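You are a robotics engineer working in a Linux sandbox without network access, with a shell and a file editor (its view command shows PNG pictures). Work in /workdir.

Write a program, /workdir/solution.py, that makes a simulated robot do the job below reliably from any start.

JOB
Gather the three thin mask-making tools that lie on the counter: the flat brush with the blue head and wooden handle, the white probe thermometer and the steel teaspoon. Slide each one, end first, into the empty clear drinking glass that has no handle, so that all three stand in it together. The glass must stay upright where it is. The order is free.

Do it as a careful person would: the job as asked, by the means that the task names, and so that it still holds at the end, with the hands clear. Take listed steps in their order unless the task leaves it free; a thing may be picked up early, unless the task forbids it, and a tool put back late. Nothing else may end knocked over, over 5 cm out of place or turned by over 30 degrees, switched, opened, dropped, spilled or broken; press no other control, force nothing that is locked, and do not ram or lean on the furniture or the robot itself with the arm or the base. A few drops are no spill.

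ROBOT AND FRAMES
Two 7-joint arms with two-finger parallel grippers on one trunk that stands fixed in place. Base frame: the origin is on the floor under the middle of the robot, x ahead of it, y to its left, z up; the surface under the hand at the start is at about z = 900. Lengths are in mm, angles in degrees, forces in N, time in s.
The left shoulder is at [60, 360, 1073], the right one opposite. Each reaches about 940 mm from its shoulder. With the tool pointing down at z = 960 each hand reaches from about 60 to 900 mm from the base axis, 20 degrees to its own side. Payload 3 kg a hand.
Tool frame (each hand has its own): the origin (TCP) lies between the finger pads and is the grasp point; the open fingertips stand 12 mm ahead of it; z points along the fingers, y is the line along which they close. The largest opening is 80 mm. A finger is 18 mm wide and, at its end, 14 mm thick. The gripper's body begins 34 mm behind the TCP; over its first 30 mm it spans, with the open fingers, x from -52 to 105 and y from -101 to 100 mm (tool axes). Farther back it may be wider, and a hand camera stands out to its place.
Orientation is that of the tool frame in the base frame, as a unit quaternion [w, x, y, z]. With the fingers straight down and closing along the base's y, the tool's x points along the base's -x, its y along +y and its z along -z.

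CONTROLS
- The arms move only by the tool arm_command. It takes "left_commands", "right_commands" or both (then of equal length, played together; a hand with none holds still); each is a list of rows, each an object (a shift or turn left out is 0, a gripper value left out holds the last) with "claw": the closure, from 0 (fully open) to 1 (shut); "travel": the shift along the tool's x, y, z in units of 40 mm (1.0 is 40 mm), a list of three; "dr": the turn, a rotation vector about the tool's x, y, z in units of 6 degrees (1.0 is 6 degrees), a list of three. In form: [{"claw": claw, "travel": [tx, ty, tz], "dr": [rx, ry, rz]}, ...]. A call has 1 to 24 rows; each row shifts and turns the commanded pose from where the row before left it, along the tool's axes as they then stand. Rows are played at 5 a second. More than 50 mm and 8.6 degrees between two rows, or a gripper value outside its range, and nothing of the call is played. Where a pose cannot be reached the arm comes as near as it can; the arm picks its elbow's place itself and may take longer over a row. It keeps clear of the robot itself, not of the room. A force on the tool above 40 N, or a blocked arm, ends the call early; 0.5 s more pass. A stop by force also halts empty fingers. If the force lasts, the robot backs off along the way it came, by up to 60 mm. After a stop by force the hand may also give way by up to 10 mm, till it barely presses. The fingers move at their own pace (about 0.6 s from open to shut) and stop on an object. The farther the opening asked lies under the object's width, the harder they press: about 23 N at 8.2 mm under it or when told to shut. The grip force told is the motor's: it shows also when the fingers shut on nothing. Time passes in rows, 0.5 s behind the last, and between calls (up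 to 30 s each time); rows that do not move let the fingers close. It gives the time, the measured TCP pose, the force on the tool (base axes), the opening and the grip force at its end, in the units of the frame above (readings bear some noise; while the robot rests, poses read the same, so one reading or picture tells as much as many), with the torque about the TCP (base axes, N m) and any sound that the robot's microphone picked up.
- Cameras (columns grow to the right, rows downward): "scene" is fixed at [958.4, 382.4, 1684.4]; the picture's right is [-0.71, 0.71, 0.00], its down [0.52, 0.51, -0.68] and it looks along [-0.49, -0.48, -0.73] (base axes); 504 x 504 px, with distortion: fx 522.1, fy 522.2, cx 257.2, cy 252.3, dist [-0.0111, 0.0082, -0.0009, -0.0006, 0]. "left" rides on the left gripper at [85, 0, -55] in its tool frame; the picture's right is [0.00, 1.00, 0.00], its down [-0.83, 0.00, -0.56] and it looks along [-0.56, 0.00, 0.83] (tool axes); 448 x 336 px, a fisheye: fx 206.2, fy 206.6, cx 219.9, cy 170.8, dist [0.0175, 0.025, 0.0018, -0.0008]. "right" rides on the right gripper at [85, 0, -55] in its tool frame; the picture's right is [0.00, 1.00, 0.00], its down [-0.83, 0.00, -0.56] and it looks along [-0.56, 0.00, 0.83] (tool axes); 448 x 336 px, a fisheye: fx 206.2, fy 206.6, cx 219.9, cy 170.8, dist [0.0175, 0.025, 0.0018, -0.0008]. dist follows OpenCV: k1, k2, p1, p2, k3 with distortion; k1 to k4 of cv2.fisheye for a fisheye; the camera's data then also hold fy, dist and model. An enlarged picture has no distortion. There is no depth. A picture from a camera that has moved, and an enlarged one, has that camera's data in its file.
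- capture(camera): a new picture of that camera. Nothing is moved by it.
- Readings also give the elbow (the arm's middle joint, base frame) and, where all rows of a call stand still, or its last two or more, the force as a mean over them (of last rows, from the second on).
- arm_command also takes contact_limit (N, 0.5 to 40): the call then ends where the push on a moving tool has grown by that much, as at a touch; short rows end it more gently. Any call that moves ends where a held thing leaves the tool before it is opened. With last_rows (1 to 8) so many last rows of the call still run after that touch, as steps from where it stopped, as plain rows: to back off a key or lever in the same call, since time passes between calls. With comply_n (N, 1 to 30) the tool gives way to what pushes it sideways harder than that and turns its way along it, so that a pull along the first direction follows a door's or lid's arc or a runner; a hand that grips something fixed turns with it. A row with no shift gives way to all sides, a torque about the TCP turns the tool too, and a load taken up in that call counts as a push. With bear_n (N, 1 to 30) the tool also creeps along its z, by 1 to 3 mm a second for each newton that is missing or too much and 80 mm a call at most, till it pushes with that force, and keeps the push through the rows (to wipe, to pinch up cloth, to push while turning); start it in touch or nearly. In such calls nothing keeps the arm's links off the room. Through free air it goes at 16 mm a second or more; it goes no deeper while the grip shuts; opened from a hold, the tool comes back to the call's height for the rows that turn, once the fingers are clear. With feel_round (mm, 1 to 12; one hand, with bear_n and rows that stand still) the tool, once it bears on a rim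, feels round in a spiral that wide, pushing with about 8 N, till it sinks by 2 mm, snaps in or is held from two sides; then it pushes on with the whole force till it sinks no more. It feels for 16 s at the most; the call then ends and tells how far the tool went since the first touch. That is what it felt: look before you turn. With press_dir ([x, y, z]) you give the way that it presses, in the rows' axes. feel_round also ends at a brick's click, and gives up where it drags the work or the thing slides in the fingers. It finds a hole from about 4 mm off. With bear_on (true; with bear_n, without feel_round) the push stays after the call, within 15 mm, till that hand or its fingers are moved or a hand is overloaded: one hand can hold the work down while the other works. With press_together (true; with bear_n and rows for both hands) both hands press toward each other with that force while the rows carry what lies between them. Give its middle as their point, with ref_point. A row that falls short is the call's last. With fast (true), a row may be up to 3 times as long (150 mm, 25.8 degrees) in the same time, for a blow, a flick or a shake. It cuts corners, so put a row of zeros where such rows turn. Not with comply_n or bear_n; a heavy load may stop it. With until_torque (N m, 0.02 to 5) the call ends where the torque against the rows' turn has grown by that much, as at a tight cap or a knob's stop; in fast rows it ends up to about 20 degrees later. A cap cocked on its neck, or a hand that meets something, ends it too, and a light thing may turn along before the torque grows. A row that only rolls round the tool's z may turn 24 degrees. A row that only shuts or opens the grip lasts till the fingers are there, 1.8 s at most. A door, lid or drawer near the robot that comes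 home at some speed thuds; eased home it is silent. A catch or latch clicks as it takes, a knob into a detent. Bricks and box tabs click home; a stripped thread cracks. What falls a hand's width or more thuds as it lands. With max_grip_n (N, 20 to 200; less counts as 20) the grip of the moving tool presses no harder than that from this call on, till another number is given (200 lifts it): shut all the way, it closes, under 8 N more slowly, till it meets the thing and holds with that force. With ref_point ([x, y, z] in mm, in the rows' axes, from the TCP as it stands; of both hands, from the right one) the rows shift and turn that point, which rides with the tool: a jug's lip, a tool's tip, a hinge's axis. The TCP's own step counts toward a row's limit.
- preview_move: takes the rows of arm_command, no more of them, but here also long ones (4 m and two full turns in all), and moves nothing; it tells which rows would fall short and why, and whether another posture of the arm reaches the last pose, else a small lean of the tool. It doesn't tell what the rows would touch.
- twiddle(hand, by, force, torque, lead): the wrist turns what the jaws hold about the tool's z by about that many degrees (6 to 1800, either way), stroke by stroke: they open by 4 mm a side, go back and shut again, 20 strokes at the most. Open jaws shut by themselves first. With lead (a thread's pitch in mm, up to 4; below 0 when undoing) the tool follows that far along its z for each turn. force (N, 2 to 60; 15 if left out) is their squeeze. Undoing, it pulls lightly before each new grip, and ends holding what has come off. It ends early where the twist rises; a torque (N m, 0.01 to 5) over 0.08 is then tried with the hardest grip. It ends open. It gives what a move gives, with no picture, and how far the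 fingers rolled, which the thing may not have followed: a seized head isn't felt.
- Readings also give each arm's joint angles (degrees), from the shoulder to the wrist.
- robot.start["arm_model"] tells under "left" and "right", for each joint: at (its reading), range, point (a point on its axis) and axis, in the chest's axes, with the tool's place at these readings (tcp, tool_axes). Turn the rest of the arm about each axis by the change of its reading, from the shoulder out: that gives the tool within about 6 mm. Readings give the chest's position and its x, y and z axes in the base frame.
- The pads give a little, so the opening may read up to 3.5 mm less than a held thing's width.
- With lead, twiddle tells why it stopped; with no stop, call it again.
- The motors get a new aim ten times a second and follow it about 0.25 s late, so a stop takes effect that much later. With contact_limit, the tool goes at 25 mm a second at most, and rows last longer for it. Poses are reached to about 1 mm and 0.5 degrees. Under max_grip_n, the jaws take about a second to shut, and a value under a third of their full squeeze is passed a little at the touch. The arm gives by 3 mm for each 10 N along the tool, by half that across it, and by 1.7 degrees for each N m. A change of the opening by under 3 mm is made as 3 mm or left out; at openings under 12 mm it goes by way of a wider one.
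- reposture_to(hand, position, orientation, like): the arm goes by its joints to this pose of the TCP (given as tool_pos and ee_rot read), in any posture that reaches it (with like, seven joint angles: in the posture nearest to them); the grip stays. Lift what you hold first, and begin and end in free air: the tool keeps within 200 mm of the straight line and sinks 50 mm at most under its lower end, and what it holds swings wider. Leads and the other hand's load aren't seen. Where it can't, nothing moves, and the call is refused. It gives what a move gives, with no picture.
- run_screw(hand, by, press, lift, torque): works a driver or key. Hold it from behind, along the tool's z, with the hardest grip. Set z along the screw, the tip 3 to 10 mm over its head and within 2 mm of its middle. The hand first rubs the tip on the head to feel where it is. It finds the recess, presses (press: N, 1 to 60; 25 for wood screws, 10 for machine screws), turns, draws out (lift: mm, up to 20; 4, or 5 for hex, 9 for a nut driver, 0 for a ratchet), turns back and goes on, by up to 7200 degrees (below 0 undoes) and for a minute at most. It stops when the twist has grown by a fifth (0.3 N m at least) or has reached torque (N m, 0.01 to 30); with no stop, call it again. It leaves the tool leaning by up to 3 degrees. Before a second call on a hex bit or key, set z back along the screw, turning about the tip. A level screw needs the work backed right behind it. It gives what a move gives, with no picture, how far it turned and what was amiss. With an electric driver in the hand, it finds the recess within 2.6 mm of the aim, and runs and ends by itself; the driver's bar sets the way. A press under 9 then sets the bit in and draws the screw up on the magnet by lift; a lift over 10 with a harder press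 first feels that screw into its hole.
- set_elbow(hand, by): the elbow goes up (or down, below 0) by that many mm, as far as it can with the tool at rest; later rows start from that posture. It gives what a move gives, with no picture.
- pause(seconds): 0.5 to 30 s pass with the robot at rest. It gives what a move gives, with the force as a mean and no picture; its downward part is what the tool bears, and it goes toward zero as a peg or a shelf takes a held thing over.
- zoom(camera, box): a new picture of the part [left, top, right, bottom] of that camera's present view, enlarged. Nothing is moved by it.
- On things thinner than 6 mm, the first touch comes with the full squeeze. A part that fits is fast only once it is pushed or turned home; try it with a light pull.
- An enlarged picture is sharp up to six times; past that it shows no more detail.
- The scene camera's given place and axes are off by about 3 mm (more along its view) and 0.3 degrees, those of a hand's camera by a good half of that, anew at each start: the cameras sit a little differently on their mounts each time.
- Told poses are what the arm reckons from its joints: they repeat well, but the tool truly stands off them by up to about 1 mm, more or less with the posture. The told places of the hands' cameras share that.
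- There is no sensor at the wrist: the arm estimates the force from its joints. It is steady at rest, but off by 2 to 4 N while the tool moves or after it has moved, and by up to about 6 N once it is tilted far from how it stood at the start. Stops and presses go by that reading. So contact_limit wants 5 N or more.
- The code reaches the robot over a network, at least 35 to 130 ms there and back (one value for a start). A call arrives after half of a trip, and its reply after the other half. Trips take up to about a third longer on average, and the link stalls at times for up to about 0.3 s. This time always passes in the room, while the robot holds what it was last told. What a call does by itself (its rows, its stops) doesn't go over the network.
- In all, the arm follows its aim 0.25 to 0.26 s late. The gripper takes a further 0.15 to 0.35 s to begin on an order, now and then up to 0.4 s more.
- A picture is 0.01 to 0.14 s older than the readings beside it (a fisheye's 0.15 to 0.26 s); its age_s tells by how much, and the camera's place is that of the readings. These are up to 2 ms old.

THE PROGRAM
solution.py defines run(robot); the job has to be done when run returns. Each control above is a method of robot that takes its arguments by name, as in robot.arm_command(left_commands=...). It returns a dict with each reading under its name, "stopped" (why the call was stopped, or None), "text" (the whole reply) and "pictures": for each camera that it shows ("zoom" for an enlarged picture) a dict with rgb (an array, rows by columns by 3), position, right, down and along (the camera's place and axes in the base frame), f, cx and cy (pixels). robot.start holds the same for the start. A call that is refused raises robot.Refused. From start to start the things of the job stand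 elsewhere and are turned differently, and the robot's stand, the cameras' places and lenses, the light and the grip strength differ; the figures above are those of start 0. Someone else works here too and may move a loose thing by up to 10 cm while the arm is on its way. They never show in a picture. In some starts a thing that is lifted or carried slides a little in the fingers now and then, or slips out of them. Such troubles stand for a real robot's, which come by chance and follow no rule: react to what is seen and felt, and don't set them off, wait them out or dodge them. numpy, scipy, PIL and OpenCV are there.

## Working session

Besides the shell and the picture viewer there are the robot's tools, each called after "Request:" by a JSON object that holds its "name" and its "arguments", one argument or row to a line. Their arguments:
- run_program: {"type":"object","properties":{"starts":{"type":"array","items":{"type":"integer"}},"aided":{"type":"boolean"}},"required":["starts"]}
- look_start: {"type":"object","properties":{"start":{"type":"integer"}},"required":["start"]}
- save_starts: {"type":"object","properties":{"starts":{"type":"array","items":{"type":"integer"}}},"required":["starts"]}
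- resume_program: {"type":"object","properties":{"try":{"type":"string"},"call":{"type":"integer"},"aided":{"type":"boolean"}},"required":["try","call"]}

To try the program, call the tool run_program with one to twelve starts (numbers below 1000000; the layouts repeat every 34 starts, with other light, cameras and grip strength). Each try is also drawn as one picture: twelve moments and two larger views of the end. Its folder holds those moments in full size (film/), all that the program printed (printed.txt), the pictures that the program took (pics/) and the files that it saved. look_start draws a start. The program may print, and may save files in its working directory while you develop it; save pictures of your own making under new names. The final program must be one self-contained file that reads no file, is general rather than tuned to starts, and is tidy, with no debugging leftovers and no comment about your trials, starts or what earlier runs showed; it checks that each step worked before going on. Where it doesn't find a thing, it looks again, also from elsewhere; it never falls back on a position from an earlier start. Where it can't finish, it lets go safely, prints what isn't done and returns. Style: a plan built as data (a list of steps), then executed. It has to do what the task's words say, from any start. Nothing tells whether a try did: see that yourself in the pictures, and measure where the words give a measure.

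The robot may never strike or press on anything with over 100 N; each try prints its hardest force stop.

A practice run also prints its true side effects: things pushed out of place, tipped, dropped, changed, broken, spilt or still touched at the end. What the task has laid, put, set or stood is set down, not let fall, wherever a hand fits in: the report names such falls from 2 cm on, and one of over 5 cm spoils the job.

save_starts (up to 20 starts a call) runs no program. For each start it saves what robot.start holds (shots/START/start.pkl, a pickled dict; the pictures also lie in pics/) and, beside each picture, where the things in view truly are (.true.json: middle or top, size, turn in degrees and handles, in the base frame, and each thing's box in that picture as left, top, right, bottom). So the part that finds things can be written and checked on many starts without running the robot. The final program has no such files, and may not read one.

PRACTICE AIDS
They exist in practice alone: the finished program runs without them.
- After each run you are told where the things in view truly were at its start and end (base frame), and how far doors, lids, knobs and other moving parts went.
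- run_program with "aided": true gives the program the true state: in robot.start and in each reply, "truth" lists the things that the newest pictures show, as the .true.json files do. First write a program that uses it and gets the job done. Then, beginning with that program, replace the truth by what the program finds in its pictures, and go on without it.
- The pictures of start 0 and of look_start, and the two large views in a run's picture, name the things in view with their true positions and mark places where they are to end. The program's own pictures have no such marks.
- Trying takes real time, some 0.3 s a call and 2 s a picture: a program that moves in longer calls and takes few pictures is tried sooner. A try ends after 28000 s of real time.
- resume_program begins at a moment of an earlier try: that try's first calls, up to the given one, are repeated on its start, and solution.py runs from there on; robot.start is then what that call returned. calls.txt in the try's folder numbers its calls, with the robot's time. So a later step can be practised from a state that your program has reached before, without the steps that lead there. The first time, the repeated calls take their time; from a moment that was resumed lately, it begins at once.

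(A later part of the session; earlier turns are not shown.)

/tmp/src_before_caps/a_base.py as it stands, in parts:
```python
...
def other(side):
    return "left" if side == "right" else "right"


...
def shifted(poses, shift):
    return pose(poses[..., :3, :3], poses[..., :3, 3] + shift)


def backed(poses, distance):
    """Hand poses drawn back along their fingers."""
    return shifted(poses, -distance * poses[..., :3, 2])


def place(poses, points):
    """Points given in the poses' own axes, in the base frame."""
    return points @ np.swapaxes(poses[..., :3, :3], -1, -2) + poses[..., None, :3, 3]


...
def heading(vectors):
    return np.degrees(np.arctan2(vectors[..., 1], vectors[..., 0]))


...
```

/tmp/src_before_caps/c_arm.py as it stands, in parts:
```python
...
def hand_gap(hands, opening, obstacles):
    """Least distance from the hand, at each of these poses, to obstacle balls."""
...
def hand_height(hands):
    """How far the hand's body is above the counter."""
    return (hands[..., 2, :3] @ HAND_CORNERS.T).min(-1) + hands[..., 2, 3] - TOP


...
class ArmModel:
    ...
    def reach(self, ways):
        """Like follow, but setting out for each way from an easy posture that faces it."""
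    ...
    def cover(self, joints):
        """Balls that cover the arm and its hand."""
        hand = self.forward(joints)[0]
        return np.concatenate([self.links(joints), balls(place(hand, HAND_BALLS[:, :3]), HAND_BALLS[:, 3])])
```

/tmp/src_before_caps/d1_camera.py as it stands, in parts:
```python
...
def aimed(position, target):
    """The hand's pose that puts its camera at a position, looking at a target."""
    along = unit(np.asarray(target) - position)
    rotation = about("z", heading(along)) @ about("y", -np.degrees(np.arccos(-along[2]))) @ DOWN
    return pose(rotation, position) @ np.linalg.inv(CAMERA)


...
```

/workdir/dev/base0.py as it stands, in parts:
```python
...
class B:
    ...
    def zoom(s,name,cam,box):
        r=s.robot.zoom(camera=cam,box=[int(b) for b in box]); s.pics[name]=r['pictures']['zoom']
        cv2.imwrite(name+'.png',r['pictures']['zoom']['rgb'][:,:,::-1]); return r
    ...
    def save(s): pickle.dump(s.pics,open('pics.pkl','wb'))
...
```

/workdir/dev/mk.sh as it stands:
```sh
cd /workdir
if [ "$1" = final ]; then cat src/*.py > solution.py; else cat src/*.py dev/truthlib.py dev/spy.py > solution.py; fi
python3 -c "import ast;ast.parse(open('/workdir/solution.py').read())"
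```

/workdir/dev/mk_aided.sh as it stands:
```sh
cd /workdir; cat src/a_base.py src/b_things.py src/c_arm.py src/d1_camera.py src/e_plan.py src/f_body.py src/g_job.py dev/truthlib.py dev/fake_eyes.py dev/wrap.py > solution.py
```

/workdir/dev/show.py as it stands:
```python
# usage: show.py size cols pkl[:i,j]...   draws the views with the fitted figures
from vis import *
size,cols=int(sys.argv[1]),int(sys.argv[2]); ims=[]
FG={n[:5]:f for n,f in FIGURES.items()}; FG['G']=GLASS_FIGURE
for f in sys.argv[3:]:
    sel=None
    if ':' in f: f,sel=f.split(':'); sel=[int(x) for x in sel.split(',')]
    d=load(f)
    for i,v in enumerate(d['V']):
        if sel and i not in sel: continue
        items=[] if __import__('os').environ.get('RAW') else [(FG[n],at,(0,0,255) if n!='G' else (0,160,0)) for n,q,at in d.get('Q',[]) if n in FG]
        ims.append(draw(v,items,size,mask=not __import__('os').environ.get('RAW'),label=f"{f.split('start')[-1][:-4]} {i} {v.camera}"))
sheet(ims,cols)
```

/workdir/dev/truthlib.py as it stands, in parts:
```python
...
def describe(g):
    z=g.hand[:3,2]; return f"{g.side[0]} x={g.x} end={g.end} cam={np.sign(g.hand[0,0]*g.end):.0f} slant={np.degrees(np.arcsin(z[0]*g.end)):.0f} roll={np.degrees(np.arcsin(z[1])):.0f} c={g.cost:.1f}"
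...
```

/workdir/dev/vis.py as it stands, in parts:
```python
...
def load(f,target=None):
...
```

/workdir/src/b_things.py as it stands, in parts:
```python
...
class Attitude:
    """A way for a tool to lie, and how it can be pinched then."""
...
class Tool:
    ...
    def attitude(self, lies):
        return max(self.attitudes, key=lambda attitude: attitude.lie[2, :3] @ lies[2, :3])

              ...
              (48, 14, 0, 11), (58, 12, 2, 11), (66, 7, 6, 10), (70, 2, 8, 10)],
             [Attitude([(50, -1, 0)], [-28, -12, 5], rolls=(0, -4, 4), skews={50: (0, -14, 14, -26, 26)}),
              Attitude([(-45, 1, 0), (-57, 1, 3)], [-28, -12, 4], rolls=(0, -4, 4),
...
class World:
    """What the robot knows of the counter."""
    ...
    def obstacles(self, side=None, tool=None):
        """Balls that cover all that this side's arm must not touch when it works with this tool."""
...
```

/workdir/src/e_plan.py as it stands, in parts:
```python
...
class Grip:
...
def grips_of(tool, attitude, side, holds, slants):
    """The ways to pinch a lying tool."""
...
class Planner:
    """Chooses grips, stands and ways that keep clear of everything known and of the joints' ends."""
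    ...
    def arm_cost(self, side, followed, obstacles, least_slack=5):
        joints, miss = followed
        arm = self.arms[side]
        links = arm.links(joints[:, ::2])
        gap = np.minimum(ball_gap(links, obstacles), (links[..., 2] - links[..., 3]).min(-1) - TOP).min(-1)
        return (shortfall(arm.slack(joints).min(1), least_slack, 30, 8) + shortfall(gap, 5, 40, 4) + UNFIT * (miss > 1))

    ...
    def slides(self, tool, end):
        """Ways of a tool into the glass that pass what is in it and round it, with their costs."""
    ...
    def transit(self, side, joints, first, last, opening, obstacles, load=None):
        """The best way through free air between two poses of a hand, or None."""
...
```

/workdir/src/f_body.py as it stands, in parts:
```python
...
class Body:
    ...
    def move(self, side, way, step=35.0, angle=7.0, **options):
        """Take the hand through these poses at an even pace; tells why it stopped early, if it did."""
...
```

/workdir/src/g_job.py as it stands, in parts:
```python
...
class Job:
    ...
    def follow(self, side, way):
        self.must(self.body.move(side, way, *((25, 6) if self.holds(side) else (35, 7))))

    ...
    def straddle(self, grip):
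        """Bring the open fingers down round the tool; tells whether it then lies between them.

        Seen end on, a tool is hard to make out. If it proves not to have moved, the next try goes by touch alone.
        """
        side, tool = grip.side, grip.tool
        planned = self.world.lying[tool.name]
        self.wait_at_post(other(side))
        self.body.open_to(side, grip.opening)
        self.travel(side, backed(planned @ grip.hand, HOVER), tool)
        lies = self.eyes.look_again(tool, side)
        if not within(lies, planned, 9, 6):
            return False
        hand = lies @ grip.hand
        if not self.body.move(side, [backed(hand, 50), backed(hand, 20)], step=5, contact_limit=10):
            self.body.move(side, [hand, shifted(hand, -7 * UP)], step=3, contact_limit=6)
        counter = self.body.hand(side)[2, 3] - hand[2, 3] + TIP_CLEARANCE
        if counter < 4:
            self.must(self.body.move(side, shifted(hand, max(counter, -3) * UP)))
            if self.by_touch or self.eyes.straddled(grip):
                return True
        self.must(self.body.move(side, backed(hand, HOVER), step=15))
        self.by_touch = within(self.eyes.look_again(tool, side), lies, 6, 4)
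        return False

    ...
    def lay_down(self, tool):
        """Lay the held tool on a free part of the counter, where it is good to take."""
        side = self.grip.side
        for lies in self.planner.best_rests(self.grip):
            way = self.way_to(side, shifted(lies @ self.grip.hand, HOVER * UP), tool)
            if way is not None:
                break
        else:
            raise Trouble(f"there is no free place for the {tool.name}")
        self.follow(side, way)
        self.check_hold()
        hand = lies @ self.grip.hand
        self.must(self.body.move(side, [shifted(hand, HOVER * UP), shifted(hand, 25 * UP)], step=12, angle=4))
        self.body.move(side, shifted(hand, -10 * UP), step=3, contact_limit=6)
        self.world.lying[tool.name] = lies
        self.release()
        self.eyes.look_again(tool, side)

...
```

```bash
cd /workdir/dev; cat > t22.py <<'E'
from vis import *
for f in sorted(glob.glob('none_*.pkl')):
    s,wv,joints,n=pickle.load(open(f,'rb')); w=World(**wv); tool=TOOLS[n]; lies=w.lying[n]
    P=Planner(pickle.load(open(f'/workdir/shots/{s}/start.pkl','rb')),w); P.joints=joints; att=tool.attitude(lies)
    xs=[h[0] for h in att.holds]+att.shifts+([-60] if tool is SPOON else [])
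    out=[]
    for side in SIDES:
        G=list(grips_of(tool,att,side,[(x,e,0) for x in xs for e in (1,-1)],[*product((1,-1),(0,12,24,36,48))]))
        O=w.obstacles(side,tool); H=lies@np.array([g.hand for g in G]); ways=np.stack([backed(H,d) for d in (HOVER,HOVER/2,0)],1)
        gaps=np.array([hand_gap(wy,g.opening,O).min() for wy,g in zip(ways,G)]); ok=(hand_height(H)>12)&(P.arm_cost(side,P.arms[side].reach(ways),O)<UNFIT)
        i=np.argmax(np.where(ok,gaps,-99)); j=np.argmax(np.where(hand_height(H)>12,gaps,-99)); out.append(f"{gaps[i]:.0f} {describe(G[i])[:-6]} (any {gaps[j]:.0f})")
    print(f[5:-4],n[:5],*out)
E
python3 t22.py
```

```text
0_21 teasp 1 l x=-60 end=1 cam=1 slant=40 roll=3 (any 1) -9 r x=4 end=-1 cam=-1 slant=20 roll=-4 (any 1)
0_22 teasp 0 l x=-60 end=1 cam=1 slant=28 roll=4 (any 0) 0 r x=-60 end=1 cam=1 slant=28 roll=4 (any 0)
0_25 teasp 20 l x=-60 end=1 cam=1 slant=36 roll=3 (any 20) -9 r x=50 end=1 cam=1 slant=22 roll=9  (any 20)
0_7 probe -11 l x=-60 end=1 cam=1 slant=0 roll=0 (any 7) -29 r x=-60 end=1 cam=1 slant=36 roll=-9 (any 7)
1_27 teasp -2 l x=50 end=1 cam=1 slant=24 roll=-4 (any 24) -7 r x=-60 end=1 cam=1 slant=36 roll=-3 (any 24)
1_49 flat  -9 l x=53 end=1 cam=1 slant=0 roll=0 (any 35) -1 r x=53 end=-1 cam=1 slant=24 roll=5 (any 35)
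1_57 probe -9 l x=-60 end=1 cam=1 slant=24 roll=-10 (any 3) -9 r x=-60 end=1 cam=1 slant=36 roll=9 (any 3)
1_60 teasp -2 l x=4 end=-1 cam=1 slant=32 roll=3 (any -2) -5 r x=-60 end=1 cam=-1 slant=28 roll=4 (any -2)
```

```bash
cd /workdir; cat runs/021_start6[03]/touch.txt | grep -v "None$" | sed 's/the force on the tool changed by as much as was asked/ASKED/; s/the commanded pose now lies/lies/' | cut -c1-260; grep -h STOP runs/021_start6[03]/printed.txt; ls runs/021_start63; grep -v zoom runs/021_start63/calls.txt | head -3
```

```text
75 left None z 913.8 planned 0.0 F [-1.1, -0.9, 2.3] stopped in row 10 (left hand): ASKED; lies on the row's line, as far along as the tool got
189 left None z 912.6 planned 0.0 F [-0.1, -0.9, 1.8] stopped in row 10 (left hand): ASKED; lies on the row's line, as far along as the tool got
252 right None z 914.7 planned 0.0 F [-0.5, -0.9, -0.1] stopped in row 10 (right hand): the force on the tool passed its limit at 40 N (the readings are from after the stop); the commanded pose is now the measured one
284 right flat  z 1084.9 planned 1085.5 F [-0.5, -0.7, -0.4] stopped in row 16 (right hand): ASKED; lies on the row's line, as far along as the tool got
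315 right None z 916.0 planned 0.0 F [-1.0, -0.3, 1.1] stopped in row 10 (right hand): ASKED; lies on the row's line, as far along as the tool got
345 right probe z 1087.4 planned 1074.6 F [0.9, 1.3, -0.3] stopped in row 13 (right hand): ASKED; lies on the row's line, as far along as the tool got
386 right probe z 1083.5 planned 1081.3 F [0.8, -0.8, 0.6] stopped in row 18 (right hand): ASKED; lies on the row's line, as far along as the tool got
74 left None z 913.6 planned 0.0 F [-1.8, 0.8, 2.8] stopped in row 9 (left hand): ASKED; lies on the row's line, as far along as the tool got
104 left teasp z 1015.9 planned 1019.4 F [0.4, 0.1, 1.2] stopped in row 16 (left hand): ASKED; lies on the row's line, as far along as the tool got
138 right None z 914.6 planned 0.0 F [-2.2, -1.7, -1.8] stopped in row 10 (right hand): ASKED; lies on the row's line, as far along as the tool got
171 right flat  z 1068.1 planned 1070.2 F [0.1, -1.3, -1.9] stopped in row 17 (right hand): ASKED; lies on the row's line, as far along as the tool got
208 right None z 913.8 planned 0.0 F [-1.0, 0.2, -1.0] stopped in row 10 (right hand): the force on the tool passed its limit at 40 N (the readings are from after the stop); the commanded pose is now the measured one
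238 right probe z 1064.6 planned 1065.4 F [-1.8, 0.2, -0.8] stopped in row 17 (right hand): ASKED; lies on the row's line, as far along as the tool got
   80   STOP stopped in row 4 (left hand): the held thing left the tool; the commanded pose is now the measured one 0.0 80.0
calls.txt
film
film.png
log00_survey.pkl
log01_inspect_glass.pkl
log02_look_again.pkl
log03_straddled.pkl
log04_look_at_held.pkl
log05_glass_unmoved.pkl
log06_look_at_held.pkl
log07_inspect_glass.pkl
log08_look_again.pkl
log09_straddled.pkl
log10_look_at_held.pkl
log11_glass_unmoved.pkl
log12_look_at_held.pkl
log13_inspect_glass.pkl
log14_look_again.pkl
log15_straddled.pkl
log16_look_at_held.pkl
log17_glass_unmoved.pkl
log18_look_at_held.pkl
log19_inspect_glass.pkl
pics
printed.txt
solution.py
touch.txt
1 1.6 s pause
2 3.3 s arm_command
3 4.8 s arm_command
```

```bash
cd /workdir; python3 - <<'E'
def sub(p,*pairs):
    s=open(p).read()
    for a,b in pairs:
        assert a in s,a
        s=s.replace(a,b)
    open(p,'w').write(s)
sub('src/g_job.py',('''        if not self.body.move(side, [backed(hand, 50), backed(hand, 20)], step=5, contact_limit=10):
            self.body.move(side, [hand, shifted(hand, -7 * UP)], step=3, contact_limit=6)
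''','''        for way, step, limit in (([backed(hand, 50), backed(hand, 20)], 5, 10), (backed(hand, 3), 3, 6),
                                 ([hand, shifted(hand, -7 * UP)], 1, 6)):
            if self.body.move(side, way, step=step, contact_limit=limit):
                break
'''),("shifted(hand, -10 * UP), step=3, contact_limit=6)","shifted(hand, -10 * UP), step=1.5, contact_limit=6)"))
sub('src/b_things.py',("Attitude([(50, -1, 0)], [-28, -12, 5],","Attitude([(50, -1, 0)], [-28, -12, -62],"))
E
sh dev/mk.sh; cd dev; RAW=1 python3 show.py 440 3 $(ls ../runs/021_start60/log*inspect* | tail -1):0,1,2 $(ls ../runs/021_start63/log*inspect* | tail -1):0,1,2
```

```text
(no output)
```

View /workdir/dev/v.png

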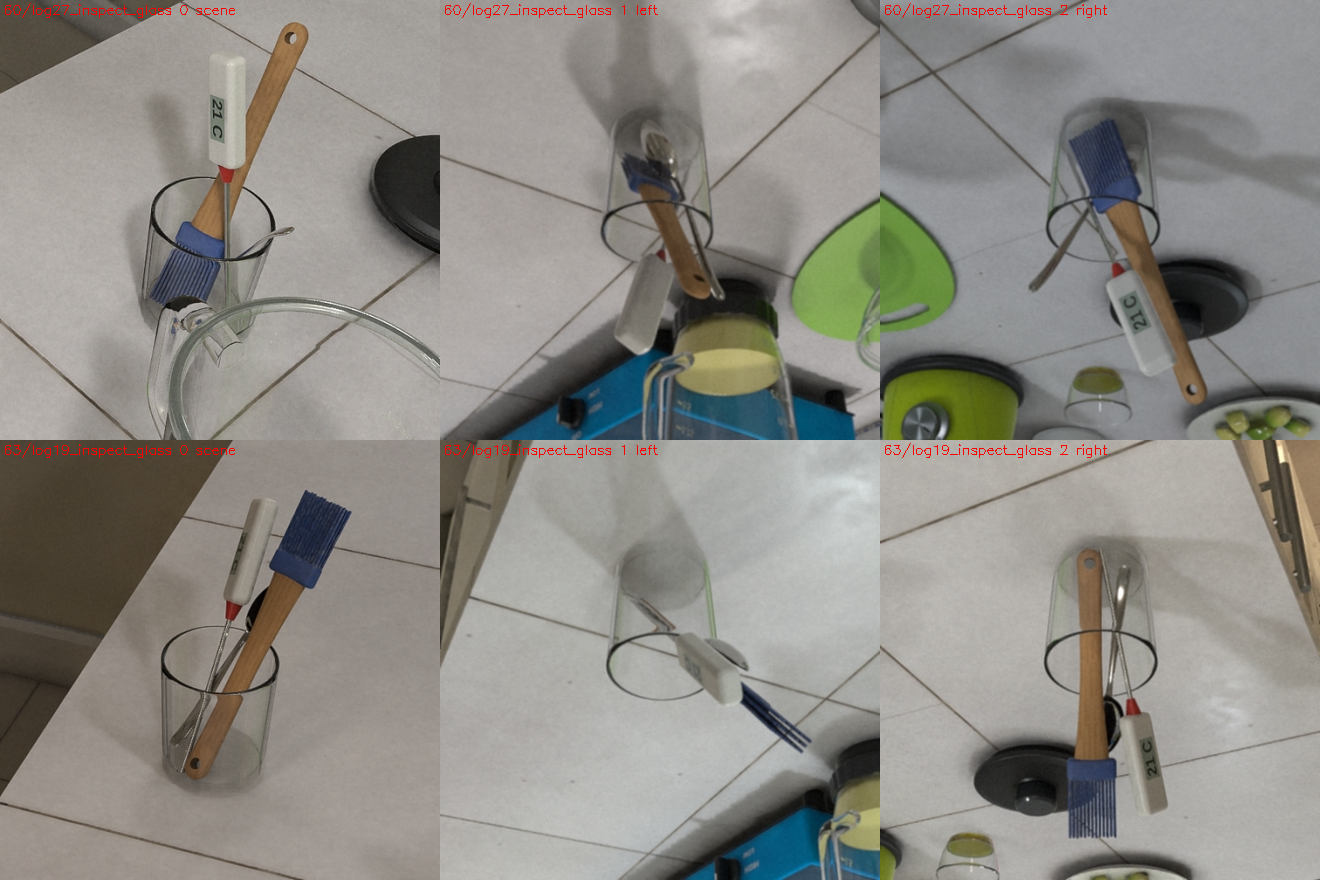

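```bash
cd /workdir; awk '$2>186 && $2<212' runs/021_start62/calls.txt | tr '\n' ';'
```

```text
83 186.3 s arm_command;84 186.4 s zoom;85 186.9 s zoom;86 187.3 s zoom;87 195.2 s arm_command;88 196.8 s pause;89 198.0 s arm_command;90 199.8 s arm_command;91 204.3 s arm_command;92 205.5 s arm_command;93 208.3 s arm_command;94 208.5 s zoom;95 208.9 s zoom;96 209.4 s zoom;97 209.8 s zoom;98 210.3 s zoom;99 210.7 s zoom;100 211.1 s zoom;101 211.5 s zoom;102 211.9 s zoom;
```

Request:
{"name": "resume_program", "arguments": {
  "try": "021_start62",
  "call": 88,
  "aided": true
}}

```text
start 62: the program ran to its end; ended at 1610 s after 719 calls; force stops 0; side effects: tumbler was pushed out of place; picture: runs/023_start62/film.png
truly, at the start (base frame, mm): flat brush middle [682.0, -149.0, 906.0], turned 2.0 degrees; tumbler middle [714.0, -61.0, 946.0], turned 27.0 degrees; probe thermometer middle [865.0, -145.0, 907.0], turned 86.0 degrees; teaspoon middle [705.0, 219.0, 907.0], turned -149.0 degrees
truly, at the end (base frame, mm): flat brush middle [882.0, -70.0, 1000.0], turned -169.0 degrees; tumbler middle [846.0, -75.0, 946.0], turned 19.0 degrees; probe thermometer middle [872.0, -52.0, 993.0], turned -169.0 degrees; teaspoon middle [684.0, -298.0, 907.0], turned -90.0 degrees
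truly, parts that move: left cupboard door turns from 0 (shut) to 108 (open) degrees: 0 at the start, 0 to 0 on the way, 0 at the end; blender speed dial turns from 0 (shut) to 100 (open) degrees: 0 at the start, 0 to 0 on the way, 0 at the end; right cupboard door turns from 0 (shut) to 108 (open) degrees: 0 at the start, 0 to 0 on the way, 0 at the end; inner ring knob turns from 0 (shut) to 150 (open) degrees: 0 at the start, 0 to 0 on the way, 0 at the end
```

```bash
cd /workdir; grep -v '^$' runs/023_start62/printed.txt | cut -c1-170 | sed 's/; the commanded pose is now the measured one//; s/ cpu.*//; s/[GK]0\.[5-9][0-9]\(([0-9])\)\? //g' | head -40; cut -c1-110 runs/023_start62/touch.txt | grep -v "None$"
```

```text
  210 00 survey True flat 0.71(3) probe0.46(3) teasp0.43(3) glass(3) lying 3 standing 0 edge 584 clutter 706
  253 01 inspect_glass  glass(2) lying 3 standing 0
  264 02 look_again  teasp0.50(2) 
  273 03 straddled True teasp0.48(4) 
Trouble: the fingers did not shut on the teaspoon
  289 04 survey True flat 0.70(3) probe0.47(2) teasp0.47(3) glass(3) lying 3 standing 0 edge 584 clutter 658
  328 05 inspect_glass  glass(2) lying 3 standing 0
  338 06 look_again  teasp0.45(5) 
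  347 07 straddled True teasp0.48(3) 
Trouble: the fingers did not shut on the teaspoon
  363 08 survey True flat 0.71(3) probe0.43(5) teasp0.49(3) glass(3) lying 3 standing 0 edge 584 clutter 684
  407 09 inspect_glass  glass(2) lying 3 standing 0
  432 10 look_again  teasp0.41(5) 
  441 11 straddled True teasp0.25(3) 
Trouble: the fingers did not shut on the teaspoon
  458 12 survey True flat 0.71(3) probe0.42(5) teasp0.44(3) glass(3) lying 3 standing 0 edge 584 clutter 686
  499 13 inspect_glass  glass(3) lying 3 standing 0
  530 14 look_again  flat 0.75(1) 
  538 15 straddled True flat 0.75(2) 
  542   STOP stopped in row 4 (right hand): the held thing left the tool 80.0 0.0
Trouble: stopped in row 4 (right hand): the held thing left the tool
  554 16 survey True K0.49 flat 0.71(4) probe0.42(5) teasp0.44(4) glass(2) lying 3 standing 0 edge 584 clutter 699
  591 17 inspect_glass  glass(2) lying 3 standing 0
  618 18 look_again  flat 0.73(1) 
  627 19 straddled True flat 0.64(3) 
  631 20 look_at_held True flat 0.71(2) r x=-50 end=1 cam=-1 slant=-1  w16 tipmoved 3 tiperr [ 1. -1. -2.]
  644 21 glass_unmoved True 
  644 22 look_at_held True flat 0.54(3) r x=-50 end=1 cam=-1 slant=7 r w16 tipmoved 19 tiperr [-2. -0. 11.]
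  674 23 inspect_glass  flat 0.66(4) glass(2) lying 2 standing 1
  686 24 look_again  probe0.50(4) 
  695 25 straddled True probe0.55(2) 
  699 26 look_at_held True probe0.47(1) r x=-80 end=1 cam=1 slant=36 r w23 tipmoved 18 tiperr [0. 0. 2.]
Trouble: no way takes the probe thermometer into the glass as it is held
  706 27 look_at_held True probe0.48(1) r x=-80 end=1 cam=1 slant=38 r w23 tipmoved 2 tiperr [-1.  1.  4.]
Trouble: no way takes the probe thermometer into the glass as it is held
  715 28 look_at_held True probe0.47(1) r x=-80 end=1 cam=1 slant=38 r w23 tipmoved 1 tiperr [-2.  1.  5.]
  744 29 look_at_held True probe0.58(1) r x=-80 end=1 cam=1 slant=35 r w23 tipmoved 4 tiperr [-1. -0.  2.]
  756 30 look_again  probe0.60(3) 
  767 31 look_again  probe0.42(2) 
  776 32 straddled True probe0.26(2) 
272 left None z 916.8 planned 0.0 F [2.1, 0.7, 1.5] stopped in row 11 (left hand): the force on the tool chang
347 left None z 917.0 planned 0.0 F [1.3, 0.9, 1.4] stopped in row 10 (left hand): the force on the tool chang
440 left None z 914.2 planned 0.0 F [1.2, 1.6, 0.4] stopped in row 10 (left hand): the force on the tool chang
537 right None z 914.0 planned 0.0 F [3.6, -0.5, 1.7] stopped in row 9 (right hand): the force on the tool cha
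626 right None z 912.4 planned 0.0 F [4.1, 0.2, 2.1] stopped in row 9 (right hand): the force on the tool chan
662 right flat  z 1052.4 planned 1050.3 F [2.6, -0.1, 2.8] stopped in row 18 (right hand): the force on the to
694 right None z 921.5 planned 0.0 F [3.2, -0.7, 3.1] stopped in row 10 (right hand): the force on the tool ch
752 right probe z 923.7 planned 1083.8 F [3.2, 0.0, 2.8] stopped in row 19 (right hand): the force on the tool
775 right None z 914.7 planned 0.0 F [2.8, 0.3, 1.7] stopped in row 9 (right hand): the force on the tool chan
806 right probe z 1068.3 planned 1069.3 F [2.0, 1.2, 4.0] stopped in row 18 (right hand): the force on the too
884 right None z 915.1 planned 0.0 F [1.3, 0.4, 2.6] stopped in row 10 (right hand): the force on the tool cha
956 right None z 912.6 planned 0.0 F [6.3, 0.6, 2.5] stopped in row 10 (right hand): the force on the tool cha
984 right teasp z 918.1 planned 958.4 F [5.4, 1.6, 3.0] stopped in row 18 (right hand): the force on the tool 
1052 right None z 912.6 planned 0.0 F [2.7, 0.5, -0.2] stopped in row 8 (right hand): the force on the tool ch
1074 right teasp z 913.4 planned 960.4 F [5.2, 0.3, 3.6] stopped in row 20 (right hand): the force on the tool
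1150 right None z 912.4 planned 0.0 F [3.3, 1.6, 3.5] stopped in row 8 (right hand): the force on the tool cha
1172 right teasp z 913.7 planned 1032.9 F [4.3, 0.4, 1.2] stopped in row 21 (right hand): the force on the too
1245 right None z 912.3 planned 0.0 F [6.4, -0.5, 1.5] stopped in row 8 (right hand): the force on the tool ch
1315 right None z 912.5 planned 0.0 F [3.0, -0.1, 5.1] stopped in row 10 (right hand): the force on the tool c
1396 right None z 912.3 planned 0.0 F [2.9, 0.8, 1.7] stopped in row 9 (right hand): the force on the tool cha
1416 right teasp z 916.7 planned 960.0 F [3.9, -0.1, 2.6] stopped in row 17 (right hand): the force on the too
1481 right None z 912.4 planned 0.0 F [2.2, -0.4, 2.8] stopped in row 9 (right hand): the force on the tool ch
1506 right teasp z 913.7 planned 1031.7 F [4.8, -0.8, 3.3] stopped in row 21 (right hand): the force on the to
1573 right None z 912.5 planned 0.0 F [3.2, 0.8, 3.3] stopped in row 8 (right hand): the force on the tool cha
1594 right teasp z 913.5 planned 1018.1 F [4.8, -0.6, 4.0] stopped in row 21 (right hand): the force on the to
```

```bash
cd /workdir; grep -v '^$' runs/023_start62/printed.txt | cut -c1-190 | sed 's/; the commanded pose is now the measured one//; s/ cpu.*//; s/[GK]0\.[5-9][0-9]\(([0-9])\)\? //g; s/edge.*//' | sed -n '41,130p'; cd dev; python3 - <<'E'
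from vis import *
np.set_printoptions(precision=0,suppress=True)
last=None
for f in sorted(glob.glob('../runs/023_start62/log*.pkl'),key=lambda f:int(f.split('/log')[1].split('_')[0])):
    d=pickle.load(open(f,'rb')); t=d['truth']['teaspoon']; g=d['truth']['tumbler']['centre']
    row=(tuple(t['centre']),t['yaw'],t['tilt'],tuple(g))
    if row!=last or (d['kind']=='straddled' and d['tool']=='teaspoon'):
        gr=d['grip']; print(f[24:-4],row,gr and d['tool']=='teaspoon' and describe(Grip(gr[0],SPOON,None,gr[1],gr[2],gr[3],0))[:-6]+f" skew={(heading(gr[3][:3,1])+180)%180-90:.0f}" or '')
    last=row
E
```

```text
  779 33 look_at_held True probe0.48(7) r x=-60 end=1 cam=-1 slant=19  w23 tipmoved 9 tiperr [ 6. -1. -3.]
  789 34 glass_unmoved True 
  789 35 look_at_held True probe0.38(3) r x=-60 end=1 cam=-1 slant=23  w23 tipmoved 16 tiperr [0. 8. 4.]
  818 36 inspect_glass  flat 0.61(5) probe0.60(3) glass(3) lying 1 standing 2
Trouble: no grip suits the teaspoon where it lies
  835 37 survey True teasp0.46(4) glass(3) lying 1 standing 2 
  862 38 inspect_glass  flat 0.60(6) probe0.61(4) glass(3) lying 1 standing 2
  876 39 look_again  teasp0.46(2) 
  885 40 straddled True teasp0.37(3) 
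Trouble: the fingers did not shut on the teaspoon
  899 41 survey True teasp0.47(3) glass(3) lying 1 standing 2 
  931 42 inspect_glass  flat 0.60(5) probe0.61(3) glass(3) lying 1 standing 2
  948 43 look_again  teasp0.45(3) 
  956 44 straddled True teasp0.34(2) 
  960 45 look_at_held True teasp0.44(3) r x=50 end=1 cam=1 slant=0 rol w27 tipmoved 4 tiperr [-3.  0.  1.]
  975 46 look_at_held True teasp0.42(2) r x=50 end=1 cam=1 slant=-0 ro w27 tipmoved 4 tiperr [ 1. -1.  2.]
  988 47 look_again  teasp0.46(2) 
Trouble: no grip suits the teaspoon where it lies
 1001 48 survey True teasp0.49(4) glass(3) lying 1 standing 2 
 1032 49 inspect_glass  flat 0.60(5) probe0.60(3) glass(2) lying 1 standing 2
 1044 50 look_again  teasp0.49(2) 
 1052 51 straddled True teasp0.45(2) 
 1056 52 look_at_held True teasp0.42(2) r x=50 end=1 cam=1 slant=-0 ro w27 tipmoved 1 tiperr [ 2. -1.  1.]
 1065 53 look_at_held True teasp0.44(3) r x=50 end=1 cam=1 slant=-0 ro w27 tipmoved 1 tiperr [ 3. -1.  0.]
 1078 54 look_again  teasp0.44(8) 
Trouble: no grip suits the teaspoon where it lies
 1091 55 survey True teasp0.27(799) teasp0.49(4) glass(3) lying 1 standing 2 
 1130 56 inspect_glass  flat 0.60(5) probe0.61(3) glass(3) lying 1 standing 2
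 1142 57 look_again  teasp0.43(1) 
 1150 58 straddled True teasp0.41(1) 
 1154 59 look_at_held True teasp0.43(1) r x=-28 end=1 cam=1 slant=-0 r w7 tipmoved 1 tiperr [ 1. -0. -1.]
 1163 60 look_at_held True teasp0.44(1) r x=-28 end=1 cam=1 slant=-0 r w7 tipmoved 1 tiperr [ 0. -1. -1.]
 1176 61 look_again  teasp0.45(4) 
Trouble: no grip suits the teaspoon where it lies
 1190 62 survey True K0.49 teasp0.49(4) glass(4) lying 1 standing 2 
 1224 63 inspect_glass  flat 0.61(5) probe0.59(3) glass(2) lying 1 standing 2
 1237 64 look_again  teasp0.48(3) 
 1246 65 straddled True teasp0.46(1) 
 1250 66 look_at_held True teasp0.43(2) r x=50 end=1 cam=1 slant=-0 ro w27 tipmoved 2 tiperr [ 2. -1.  1.]
 1261   STOP stopped in row 2 (right hand): the held thing left the tool 80.0 0.0
Trouble: stopped in row 2 (right hand): the held thing left the tool
 1273 67 survey True teasp0.49(3) glass(3) lying 1 standing 2 
 1296 68 inspect_glass  flat 0.60(6) probe0.59(3) glass(3) lying 1 standing 2
 1307 69 look_again  teasp0.44(4) 
 1316 70 straddled True teasp0.41(2) 
 1319   STOP stopped in row 4 (right hand): the held thing left the tool 80.0 0.0
Trouble: stopped in row 4 (right hand): the held thing left the tool
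 1332 71 survey True teasp0.27(806) teasp0.43(3) glass(3) lying 1 standing 2 
 1375 72 inspect_glass  flat 0.60(5) probe0.60(3) glass(3) lying 1 standing 2
 1388 73 look_again  teasp0.46(1) 
 1397 74 straddled True teasp0.39(2) 
 1401 75 look_at_held True teasp0.40(1) r x=50 end=1 cam=1 slant=0 rol w27 tipmoved 2 tiperr [ 0. -1.  0.]
 1409 76 look_at_held True teasp0.44(2) r x=50 end=1 cam=1 slant=0 rol w27 tipmoved 0 tiperr [ 1. -0.  0.]
 1421 77 look_again  teasp0.48(3) 
Trouble: no grip suits the teaspoon where it lies
 1434 78 survey True teasp0.48(3) glass(3) lying 1 standing 2 
 1462 79 inspect_glass  flat 0.61(5) probe0.61(3) glass(3) lying 1 standing 2
 1473 80 look_again  teasp0.43(4) 
 1482 81 straddled True teasp0.37(1) 
 1485 82 look_at_held True teasp0.44(1) r x=-28 end=1 cam=1 slant=-1 r w7 tipmoved 1 tiperr [ 1. -2. -1.]
 1498 83 look_at_held True teasp0.44(1) r x=-28 end=1 cam=1 slant=-0 r w7 tipmoved 1 tiperr [ 1. -1. -0.]
 1510 84 look_again  teasp0.47(3) 
Trouble: no grip suits the teaspoon where it lies
 1524 85 survey True teasp0.51(4) glass(3) lying 1 standing 2 
 1553 86 inspect_glass  flat 0.60(5) probe0.60(3) glass(3) lying 1 standing 2
 1565 87 look_again  teasp0.49(3) 
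 1574 88 straddled True teasp0.43(2) 
 1577 89 look_at_held True teasp0.49(2) r x=-12 end=1 cam=1 slant=-1 r w6 tipmoved 2 tiperr [ 2. -1. -0.]
 1585 90 look_at_held True teasp0.50(3) r x=-12 end=1 cam=1 slant=-1 r w6 tipmoved 1 tiperr [ 3. -1.  0.]
 1598 91 look_again  teasp0.49(3) 
Trouble: no grip suits the teaspoon where it lies
 1609 92 inspect_glass  flat 0.61(5) probe0.60(3) glass(3) lying 1 standing 2
Not seen to stand in the glass: teaspoon
0_survey ((754.0, -25.0, 907.0), 48.0, 13, (794.0, -57.0, 946.0)) 
3_straddled ((754.0, -25.0, 907.0), 48.0, 13, (794.0, -57.0, 946.0)) l x=50 end=-1 cam=1 slant=25 roll=-16 skew=26
4_survey ((741.0, -35.0, 907.0), 47.0, 5, (794.0, -57.0, 946.0)) 
7_straddled ((741.0, -35.0, 907.0), 47.0, 5, (794.0, -57.0, 946.0)) l x=50 end=-1 cam=1 slant=25 roll=-16 skew=26
8_survey ((764.0, -53.0, 907.0), 82.0, 13, (839.0, -78.0, 946.0)) 
1_straddled ((764.0, -53.0, 907.0), 82.0, 13, (839.0, -78.0, 946.0)) l x=50 end=-1 cam=-1 slant=20 roll=0 skew=-0
2_survey ((765.0, -54.0, 907.0), 82.0, 18, (839.0, -78.0, 946.0)) 
6_look_at_held ((765.0, -54.0, 907.0), 82.0, 18, (838.0, -78.0, 946.0)) 
6_inspect_glass ((765.0, -54.0, 907.0), 82.0, 18, (846.0, -75.0, 946.0)) 
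0_straddled ((765.0, -54.0, 907.0), 82.0, 18, (846.0, -75.0, 946.0)) r x=50 end=1 cam=-1 slant=1 roll=-4 skew=14
1_survey ((778.0, -57.0, 907.0), 105.0, 18, (846.0, -75.0, 946.0)) 
4_straddled ((778.0, -57.0, 907.0), 105.0, 18, (846.0, -75.0, 946.0)) r x=50 end=1 cam=1 slant=0 roll=0 skew=-0
5_look_at_held ((778.0, -57.0, 952.0), 105.0, 18, (846.0, -75.0, 946.0)) r x=50 end=1 cam=1 slant=0 roll=0 skew=-0
6_look_at_held ((683.0, -303.0, 979.0), -89.0, 10, (846.0, -75.0, 946.0)) r x=50 end=1 cam=1 slant=0 roll=-8 skew=-1
7_look_again ((684.0, -299.0, 907.0), -91.0, 5, (846.0, -75.0, 946.0)) 
1_straddled ((684.0, -299.0, 907.0), -91.0, 5, (846.0, -75.0, 946.0)) r x=50 end=1 cam=1 slant=0 roll=0 skew=-0
2_look_at_held ((684.0, -299.0, 953.0), -91.0, 5, (846.0, -75.0, 946.0)) r x=50 end=1 cam=1 slant=0 roll=0 skew=-0
3_look_at_held ((684.0, -298.0, 978.0), -91.0, 4, (846.0, -75.0, 946.0)) r x=50 end=1 cam=1 slant=-0 roll=-2 skew=-0
4_look_again ((684.0, -297.0, 907.0), -91.0, 3, (846.0, -75.0, 946.0)) 
8_straddled ((684.0, -297.0, 907.0), -91.0, 3, (846.0, -75.0, 946.0)) r x=-28 end=1 cam=1 slant=0 roll=0 skew=-0
9_look_at_held ((686.0, -297.0, 952.0), -91.0, 6, (846.0, -75.0, 946.0)) r x=-28 end=1 cam=1 slant=0 roll=0 skew=-0
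0_look_at_held ((684.0, -300.0, 977.0), -91.0, 7, (846.0, -75.0, 946.0)) r x=-28 end=1 cam=1 slant=-0 roll=2 skew=-1
1_look_again ((684.0, -298.0, 907.0), -91.0, 5, (846.0, -75.0, 946.0)) 
5_straddled ((684.0, -298.0, 907.0), -91.0, 5, (846.0, -75.0, 946.0)) r x=50 end=1 cam=1 slant=0 roll=0 skew=-0
6_look_at_held ((684.0, -298.0, 952.0), -91.0, 5, (846.0, -75.0, 946.0)) r x=50 end=1 cam=1 slant=0 roll=0 skew=-0
7_survey ((681.0, -310.0, 907.0), -88.0, 0, (846.0, -75.0, 946.0)) 
0_straddled ((681.0, -310.0, 907.0), -88.0, 0, (846.0, -75.0, 946.0)) r x=-28 end=1 cam=1 slant=0 roll=0 skew=-0
1_survey ((685.0, -303.0, 907.0), -90.0, 13, (846.0, -75.0, 946.0)) 
4_straddled ((685.0, -303.0, 907.0), -90.0, 13, (846.0, -75.0, 946.0)) r x=50 end=1 cam=1 slant=0 roll=0 skew=-0
5_look_at_held ((685.0, -303.0, 952.0), -91.0, 13, (846.0, -75.0, 946.0)) r x=50 end=1 cam=1 slant=0 roll=0 skew=-0
6_look_at_held ((685.0, -300.0, 978.0), -91.0, 8, (846.0, -75.0, 946.0)) r x=50 end=1 cam=1 slant=0 roll=6 skew=1
7_look_again ((684.0, -299.0, 907.0), -90.0, 0, (846.0, -75.0, 946.0)) 
1_straddled ((684.0, -299.0, 907.0), -90.0, 0, (846.0, -75.0, 946.0)) r x=-28 end=1 cam=1 slant=0 roll=0 skew=-0
2_look_at_held ((684.0, -299.0, 952.0), -90.0, 0, (846.0, -75.0, 946.0)) r x=-28 end=1 cam=1 slant=0 roll=0 skew=-0
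3_look_at_held ((685.0, -299.0, 977.0), -91.0, 2, (846.0, -75.0, 946.0)) r x=-28 end=1 cam=1 slant=-1 roll=2 skew=-1
4_look_again ((684.0, -300.0, 907.0), -91.0, 5, (846.0, -75.0, 946.0)) 
8_straddled ((684.0, -300.0, 907.0), -91.0, 5, (846.0, -75.0, 946.0)) r x=-12 end=1 cam=1 slant=0 roll=0 skew=-0
9_look_at_held ((685.0, -300.0, 952.0), -92.0, 3, (846.0, -75.0, 946.0)) r x=-12 end=1 cam=1 slant=0 roll=0 skew=-0
0_look_at_held ((684.0, -297.0, 977.0), -91.0, 4, (846.0, -75.0, 946.0)) r x=-12 end=1 cam=1 slant=-1 roll=1 skew=-1
1_look_again ((684.0, -298.0, 907.0), -90.0, 5, (846.0, -75.0, 946.0)) 
```

```bash
cd /workdir/dev; export OMP_NUM_THREADS=1; R=../runs/023_start62; RAW=1 python3 show.py 440 3 $R/log03_straddled.pkl $R/log07_straddled.pkl $R/log11_straddled.pkl
```

```text
(no output)
```

View /workdir/dev/v.png

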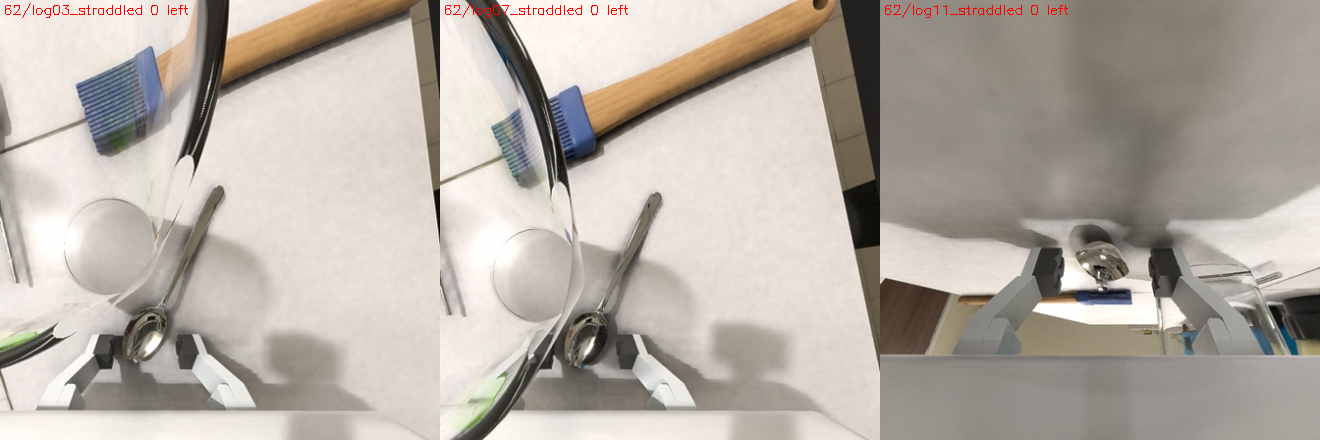

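```bash
cd /workdir/dev; export OMP_NUM_THREADS=1; awk '($2>336 && $2<364) || ($2>436 && $2<448)' ../runs/023_start62/calls.txt | tr '\n' ';'; echo; head -2 ../runs/023_start62/calls.txt; cat > t27.py <<'E'
from vis import *
np.set_printoptions(precision=0,suppress=True,linewidth=200)
st=pickle.load(open('/workdir/shots/28/start.pkl','rb'))
for n in ('03','07'):
    d=pickle.load(open(f'../runs/023_start62/log{n}_straddled.pkl','rb')); w=World(**d['after']); w.lying={}; P=Planner(st,w); H=d['hands']['left']; J=d['joints']['left']
    G=GLASS_BALLS+np.append([*d['truth']['tumbler']['centre'][:2],TOP],0); print('glass est',w.glass,'hand',H[:3,3],H[:3,2].round(2)*100)
    back=np.stack([backed(H,x) for x in range(0,71,10)]); print('back',hand_gap(back,45,G))
    j=P.arms['left'].follow(J,back[None])[0][0,-1]; goal=aimed(np.array([450,260,1350.]),np.array([860,260,TOP]))
    way=P.transit('left',j,back[-1],goal,45,w.obstacles('left'))
    print(None if way is None else (hand_gap(way,45,G)[:12],way[:8,:3,3]))
d=pickle.load(open('../runs/023_start62/log49_inspect_glass.pkl','rb')); w=World(**d['after']); P=Planner(st,w)
for side in SIDES: w.idle_arm[other(side)]=P.arms[side].cover(d['joints'][side]); P.joints[side]=d['joints'][side]
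for n,at in w.standing.items(): print(n,place(at,np.array([TOOLS[n].tip(1),TOOLS[n].tip(-1)]))-w.glass)
for end in (-1,1):
    ways,costs=P.slides(SPOON,end); top=place(ways[:,-1],SPOON.tip(-end)[None])[:,0]-w.glass; print(end,len(ways),np.histogram(heading(top),bins=12,range=(-180,180))[0])
E
python3 t27.py
```

```text
166 338.3 s arm_command;167 338.4 s zoom;168 342.1 s arm_command;169 343.9 s arm_command;170 346.6 s arm_command;171 347.4 s arm_command;172 347.6 s zoom;173 349.9 s arm_command;174 351.5 s pause;175 353.8 s arm_command;176 355.6 s arm_command;177 359.2 s arm_command;178 360.4 s arm_command;179 363.2 s arm_command;180 363.3 s zoom;181 363.8 s zoom;211 437.5 s arm_command;212 440.2 s arm_command;213 441.1 s arm_command;214 441.2 s zoom;215 443.0 s arm_command;216 444.6 s pause;217 445.8 s arm_command;218 447.6 s arm_command;
1 1.7 s pause
2 3.3 s arm_command
glass est [793. -59. 900.] hand [785.  21. 918.] [ -6. -50. -87.]
back [ 7. 17. 26. 36. 41. 46. 50. 55.]
(array([55., 55., 55., 55., 59., 66., 77., 91., 99., 99., 99., 99.], dtype=float32), array([[ 789.,   56.,  978.],
       [ 789.,   56.,  978.],
       [ 789.,   56.,  978.],
       [ 789.,   56.,  978.],
       [ 779.,   64.,  992.],
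       [ 769.,   73., 1006.],
       [ 758.,   81., 1020.],
       [ 748.,   90., 1033.]]))
glass est [793. -59. 900.] hand [774.   6. 918.] [ -9. -50. -86.]
back [ 4.  9. 13. 18. 22. 27. 31. 36.]
(array([36., 36., 36., 36., 42., 51., 65., 80., 97., 99., 99., 99.], dtype=float32), array([[ 780.,   40.,  979.],
       [ 780.,   40.,  979.],
       [ 780.,   40.,  979.],
       [ 780.,   40.,  979.],
       [ 770.,   50.,  992.],
       [ 761.,   59., 1006.],
       [ 751.,   68., 1020.],
       [ 741.,   77., 1034.]]))
flat brush [[-22.  -9.  15.]
 [ 92.  15. 185.]]
probe thermometer [[-28.  12.  10.]
 [ 79.  34. 173.]]
-1 0 [0 0 0 0 0 0 0 0 0 0 0 0]
1 0 [0 0 0 0 0 0 0 0 0 0 0 0]
```

```bash
cd /workdir; cat > solution.py <<'E'
import numpy as np
from PIL import Image
def run(robot):
    ims=[]
    def snap(label):
        r=robot.zoom(camera="left",box=[130,100,310,280]); ims.append(np.asarray(Image.fromarray(r["pictures"]["zoom"]["rgb"]).resize((360,360))))
        print(label,r["time_s"],r["left_gripper_width"],r["left_tool_pos"],r["left_wrist_force"],[(t["name"][:5],t["centre"],t["yaw"],t["tilt"]) for t in r["truth"] if t["name"] in("teaspoon","tumbler")])
    snap("before")
    r=robot.arm_command(left_commands=[{"claw":1.0}]); print(r["stopped"],r["text"][-150:]); snap("shut")
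    robot.pause(seconds=1); snap("paused")
    r=robot.arm_command(left_commands=[{"claw":1-45/80}]); print(r["stopped"]); snap("open")
    Image.fromarray(np.hstack(ims)).save("strip.png")
E
```

```text
(no output)
```

Request:
{"name": "resume_program", "arguments": {
  "try": "023_start62",
  "call": 172,
  "aided": true
}}

```text
start 62: the program crashed; ended at 348 s after 1 calls; force stops 0; side effects: teaspoon was dropped, not set down; picture: runs/024_start62/film.png
truly, at the start (base frame, mm): flat brush middle [682.0, -149.0, 906.0], turned 2.0 degrees; tumbler middle [714.0, -61.0, 946.0], turned 27.0 degrees; probe thermometer middle [865.0, -145.0, 907.0], turned 86.0 degrees; teaspoon middle [705.0, 219.0, 907.0], turned -149.0 degrees
truly, at the end (base frame, mm): flat brush middle [682.0, -149.0, 906.0], turned 2.0 degrees; tumbler middle [794.0, -57.0, 946.0], turned 24.0 degrees; probe thermometer middle [865.0, -145.0, 907.0], turned 86.0 degrees; teaspoon middle [741.0, -35.0, 907.0], turned 47.0 degrees; blender lid middle [905.0, 200.0, 922.0], turned -90.0 degrees; blender jug middle [1011.0, -217.0, 1011.0], turned -15.0 degrees; oval chopping board middle [1169.0, -52.0, 902.0], turned -90.0 degrees; glass mixing bowl middle [1176.0, -72.0, 941.0], turned -90.0 degrees; small glass cup middle [1070.0, 323.0, 925.0], turned -90.0 degrees
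truly, parts that move: blender speed dial turns from 0 (shut) to 100 (open) degrees: 0 at the start, 0 to 0 on the way, 0 at the end
Traceback (most recent call last):
  File "solution.py", line 8, in run
    snap("before")
    ~~~~^^^^^^^^^^
  File "solution.py", line 7, in snap
    print(label,r["time_s"],r["left_gripper_width"],r["left_tool_pos"],r["left_wrist_force"],[(t["name"][:5],t["centre"],t["yaw"],t["tilt"]) for t in r["truth"] if t["name"] in("teaspoon","tumbler")])
                ~^^^^^^^^^^
KeyError: 'time_s'
```

Request:
{"name": "resume_program", "arguments": {
  "try": "023_start62",
  "call": 214,
  "aided": true
}}

```text
start 62: the program crashed; ended at 441 s after 1 calls; force stops 0; side effects: tumbler was pushed out of place; teaspoon was dropped, not set down; picture: runs/025_start62/film.png
truly, at the start (base frame, mm): flat brush middle [682.0, -149.0, 906.0], turned 2.0 degrees; tumbler middle [714.0, -61.0, 946.0], turned 27.0 degrees; probe thermometer middle [865.0, -145.0, 907.0], turned 86.0 degrees; teaspoon middle [705.0, 219.0, 907.0], turned -149.0 degrees
truly, at the end (base frame, mm): flat brush middle [682.0, -149.0, 906.0], turned 2.0 degrees; tumbler middle [842.0, -80.0, 946.0], turned 26.0 degrees; probe thermometer middle [870.0, -146.0, 907.0], turned 82.0 degrees; teaspoon middle [780.0, -61.0, 911.0], turned 93.0 degrees; blender lid middle [905.0, 200.0, 922.0], turned -90.0 degrees; blender jug middle [1011.0, -217.0, 1011.0], turned -15.0 degrees; oval chopping board middle [1169.0, -52.0, 902.0], turned -90.0 degrees; glass mixing bowl middle [1176.0, -72.0, 941.0], turned -90.0 degrees; small glass cup middle [1070.0, 323.0, 925.0], turned -90.0 degrees
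Traceback (most recent call last):
  File "solution.py", line 8, in run
    snap("before")
    ~~~~^^^^^^^^^^
  File "solution.py", line 7, in snap
    print(label,r["time_s"],r["left_gripper_width"],r["left_tool_pos"],r["left_wrist_force"],[(t["name"][:5],t["centre"],t["yaw"],t["tilt"]) for t in r["truth"] if t["name"] in("teaspoon","tumbler")])
                ~^^^^^^^^^^
KeyError: 'time_s'
```

```bash
cd /workdir; ls runs | tail -3; for r in 024 025; do grep -v '^$' runs/${r}_start62/printed.txt | cut -c1-230; done; python3 -c "
import cv2,numpy as np
cv2.imwrite('dev/v.png',np.vstack([cv2.imread(f'runs/{r}_start62/strip.png') for r in ('024','025')]))"
```

```text
023_start62
024_start62
025_start62
Traceback (most recent call last):
  File "solution.py", line 8, in run
    snap("before")
    ~~~~^^^^^^^^^^
  File "solution.py", line 7, in snap
    print(label,r["time_s"],r["left_gripper_width"],r["left_tool_pos"],r["left_wrist_force"],[(t["name"][:5],t["centre"],t["yaw"],t["tilt"]) for t in r["truth"] if t["name"] in("teaspoon","tumbler")])
                ~^^^^^^^^^^
KeyError: 'time_s'
Traceback (most recent call last):
  File "solution.py", line 8, in run
    snap("before")
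    ~~~~^^^^^^^^^^
  File "solution.py", line 7, in snap
    print(label,r["time_s"],r["left_gripper_width"],r["left_tool_pos"],r["left_wrist_force"],[(t["name"][:5],t["centre"],t["yaw"],t["tilt"]) for t in r["truth"] if t["name"] in("teaspoon","tumbler")])
                ~^^^^^^^^^^
KeyError: 'time_s'[ WARN:0@0.017] global loadsave.cpp:275 findDecoder imread_('runs/024_start62/strip.png'): can't open/read file: check file path/integrity
[ WARN:0@0.017] global loadsave.cpp:275 findDecoder imread_('runs/025_start62/strip.png'): can't open/read file: check file path/integrity
Traceback (most recent call last):
  File "<string>", line 3, in <module>
    cv2.imwrite('dev/v.png',np.vstack([cv2.imread(f'runs/{r}_start62/strip.png') for r in ('024','025')]))
    ~~~~~~~~~~~^^^^^^^^^^^^^^^^^^^^^^^^^^^^^^^^^^^^^^^^^^^^^^^^^^^^^^^^^^^^^^^^^^^^^^^^^^^^^^^^^^^^^^^^^^^
cv2.error: OpenCV(4.12.0) :-1: error: (-5:Bad argument) in function 'imwrite'
> Overload resolution failed:
>  - img data type = object is not supported
>  - Expected Ptr<cv::UMat> for argument 'img'
```

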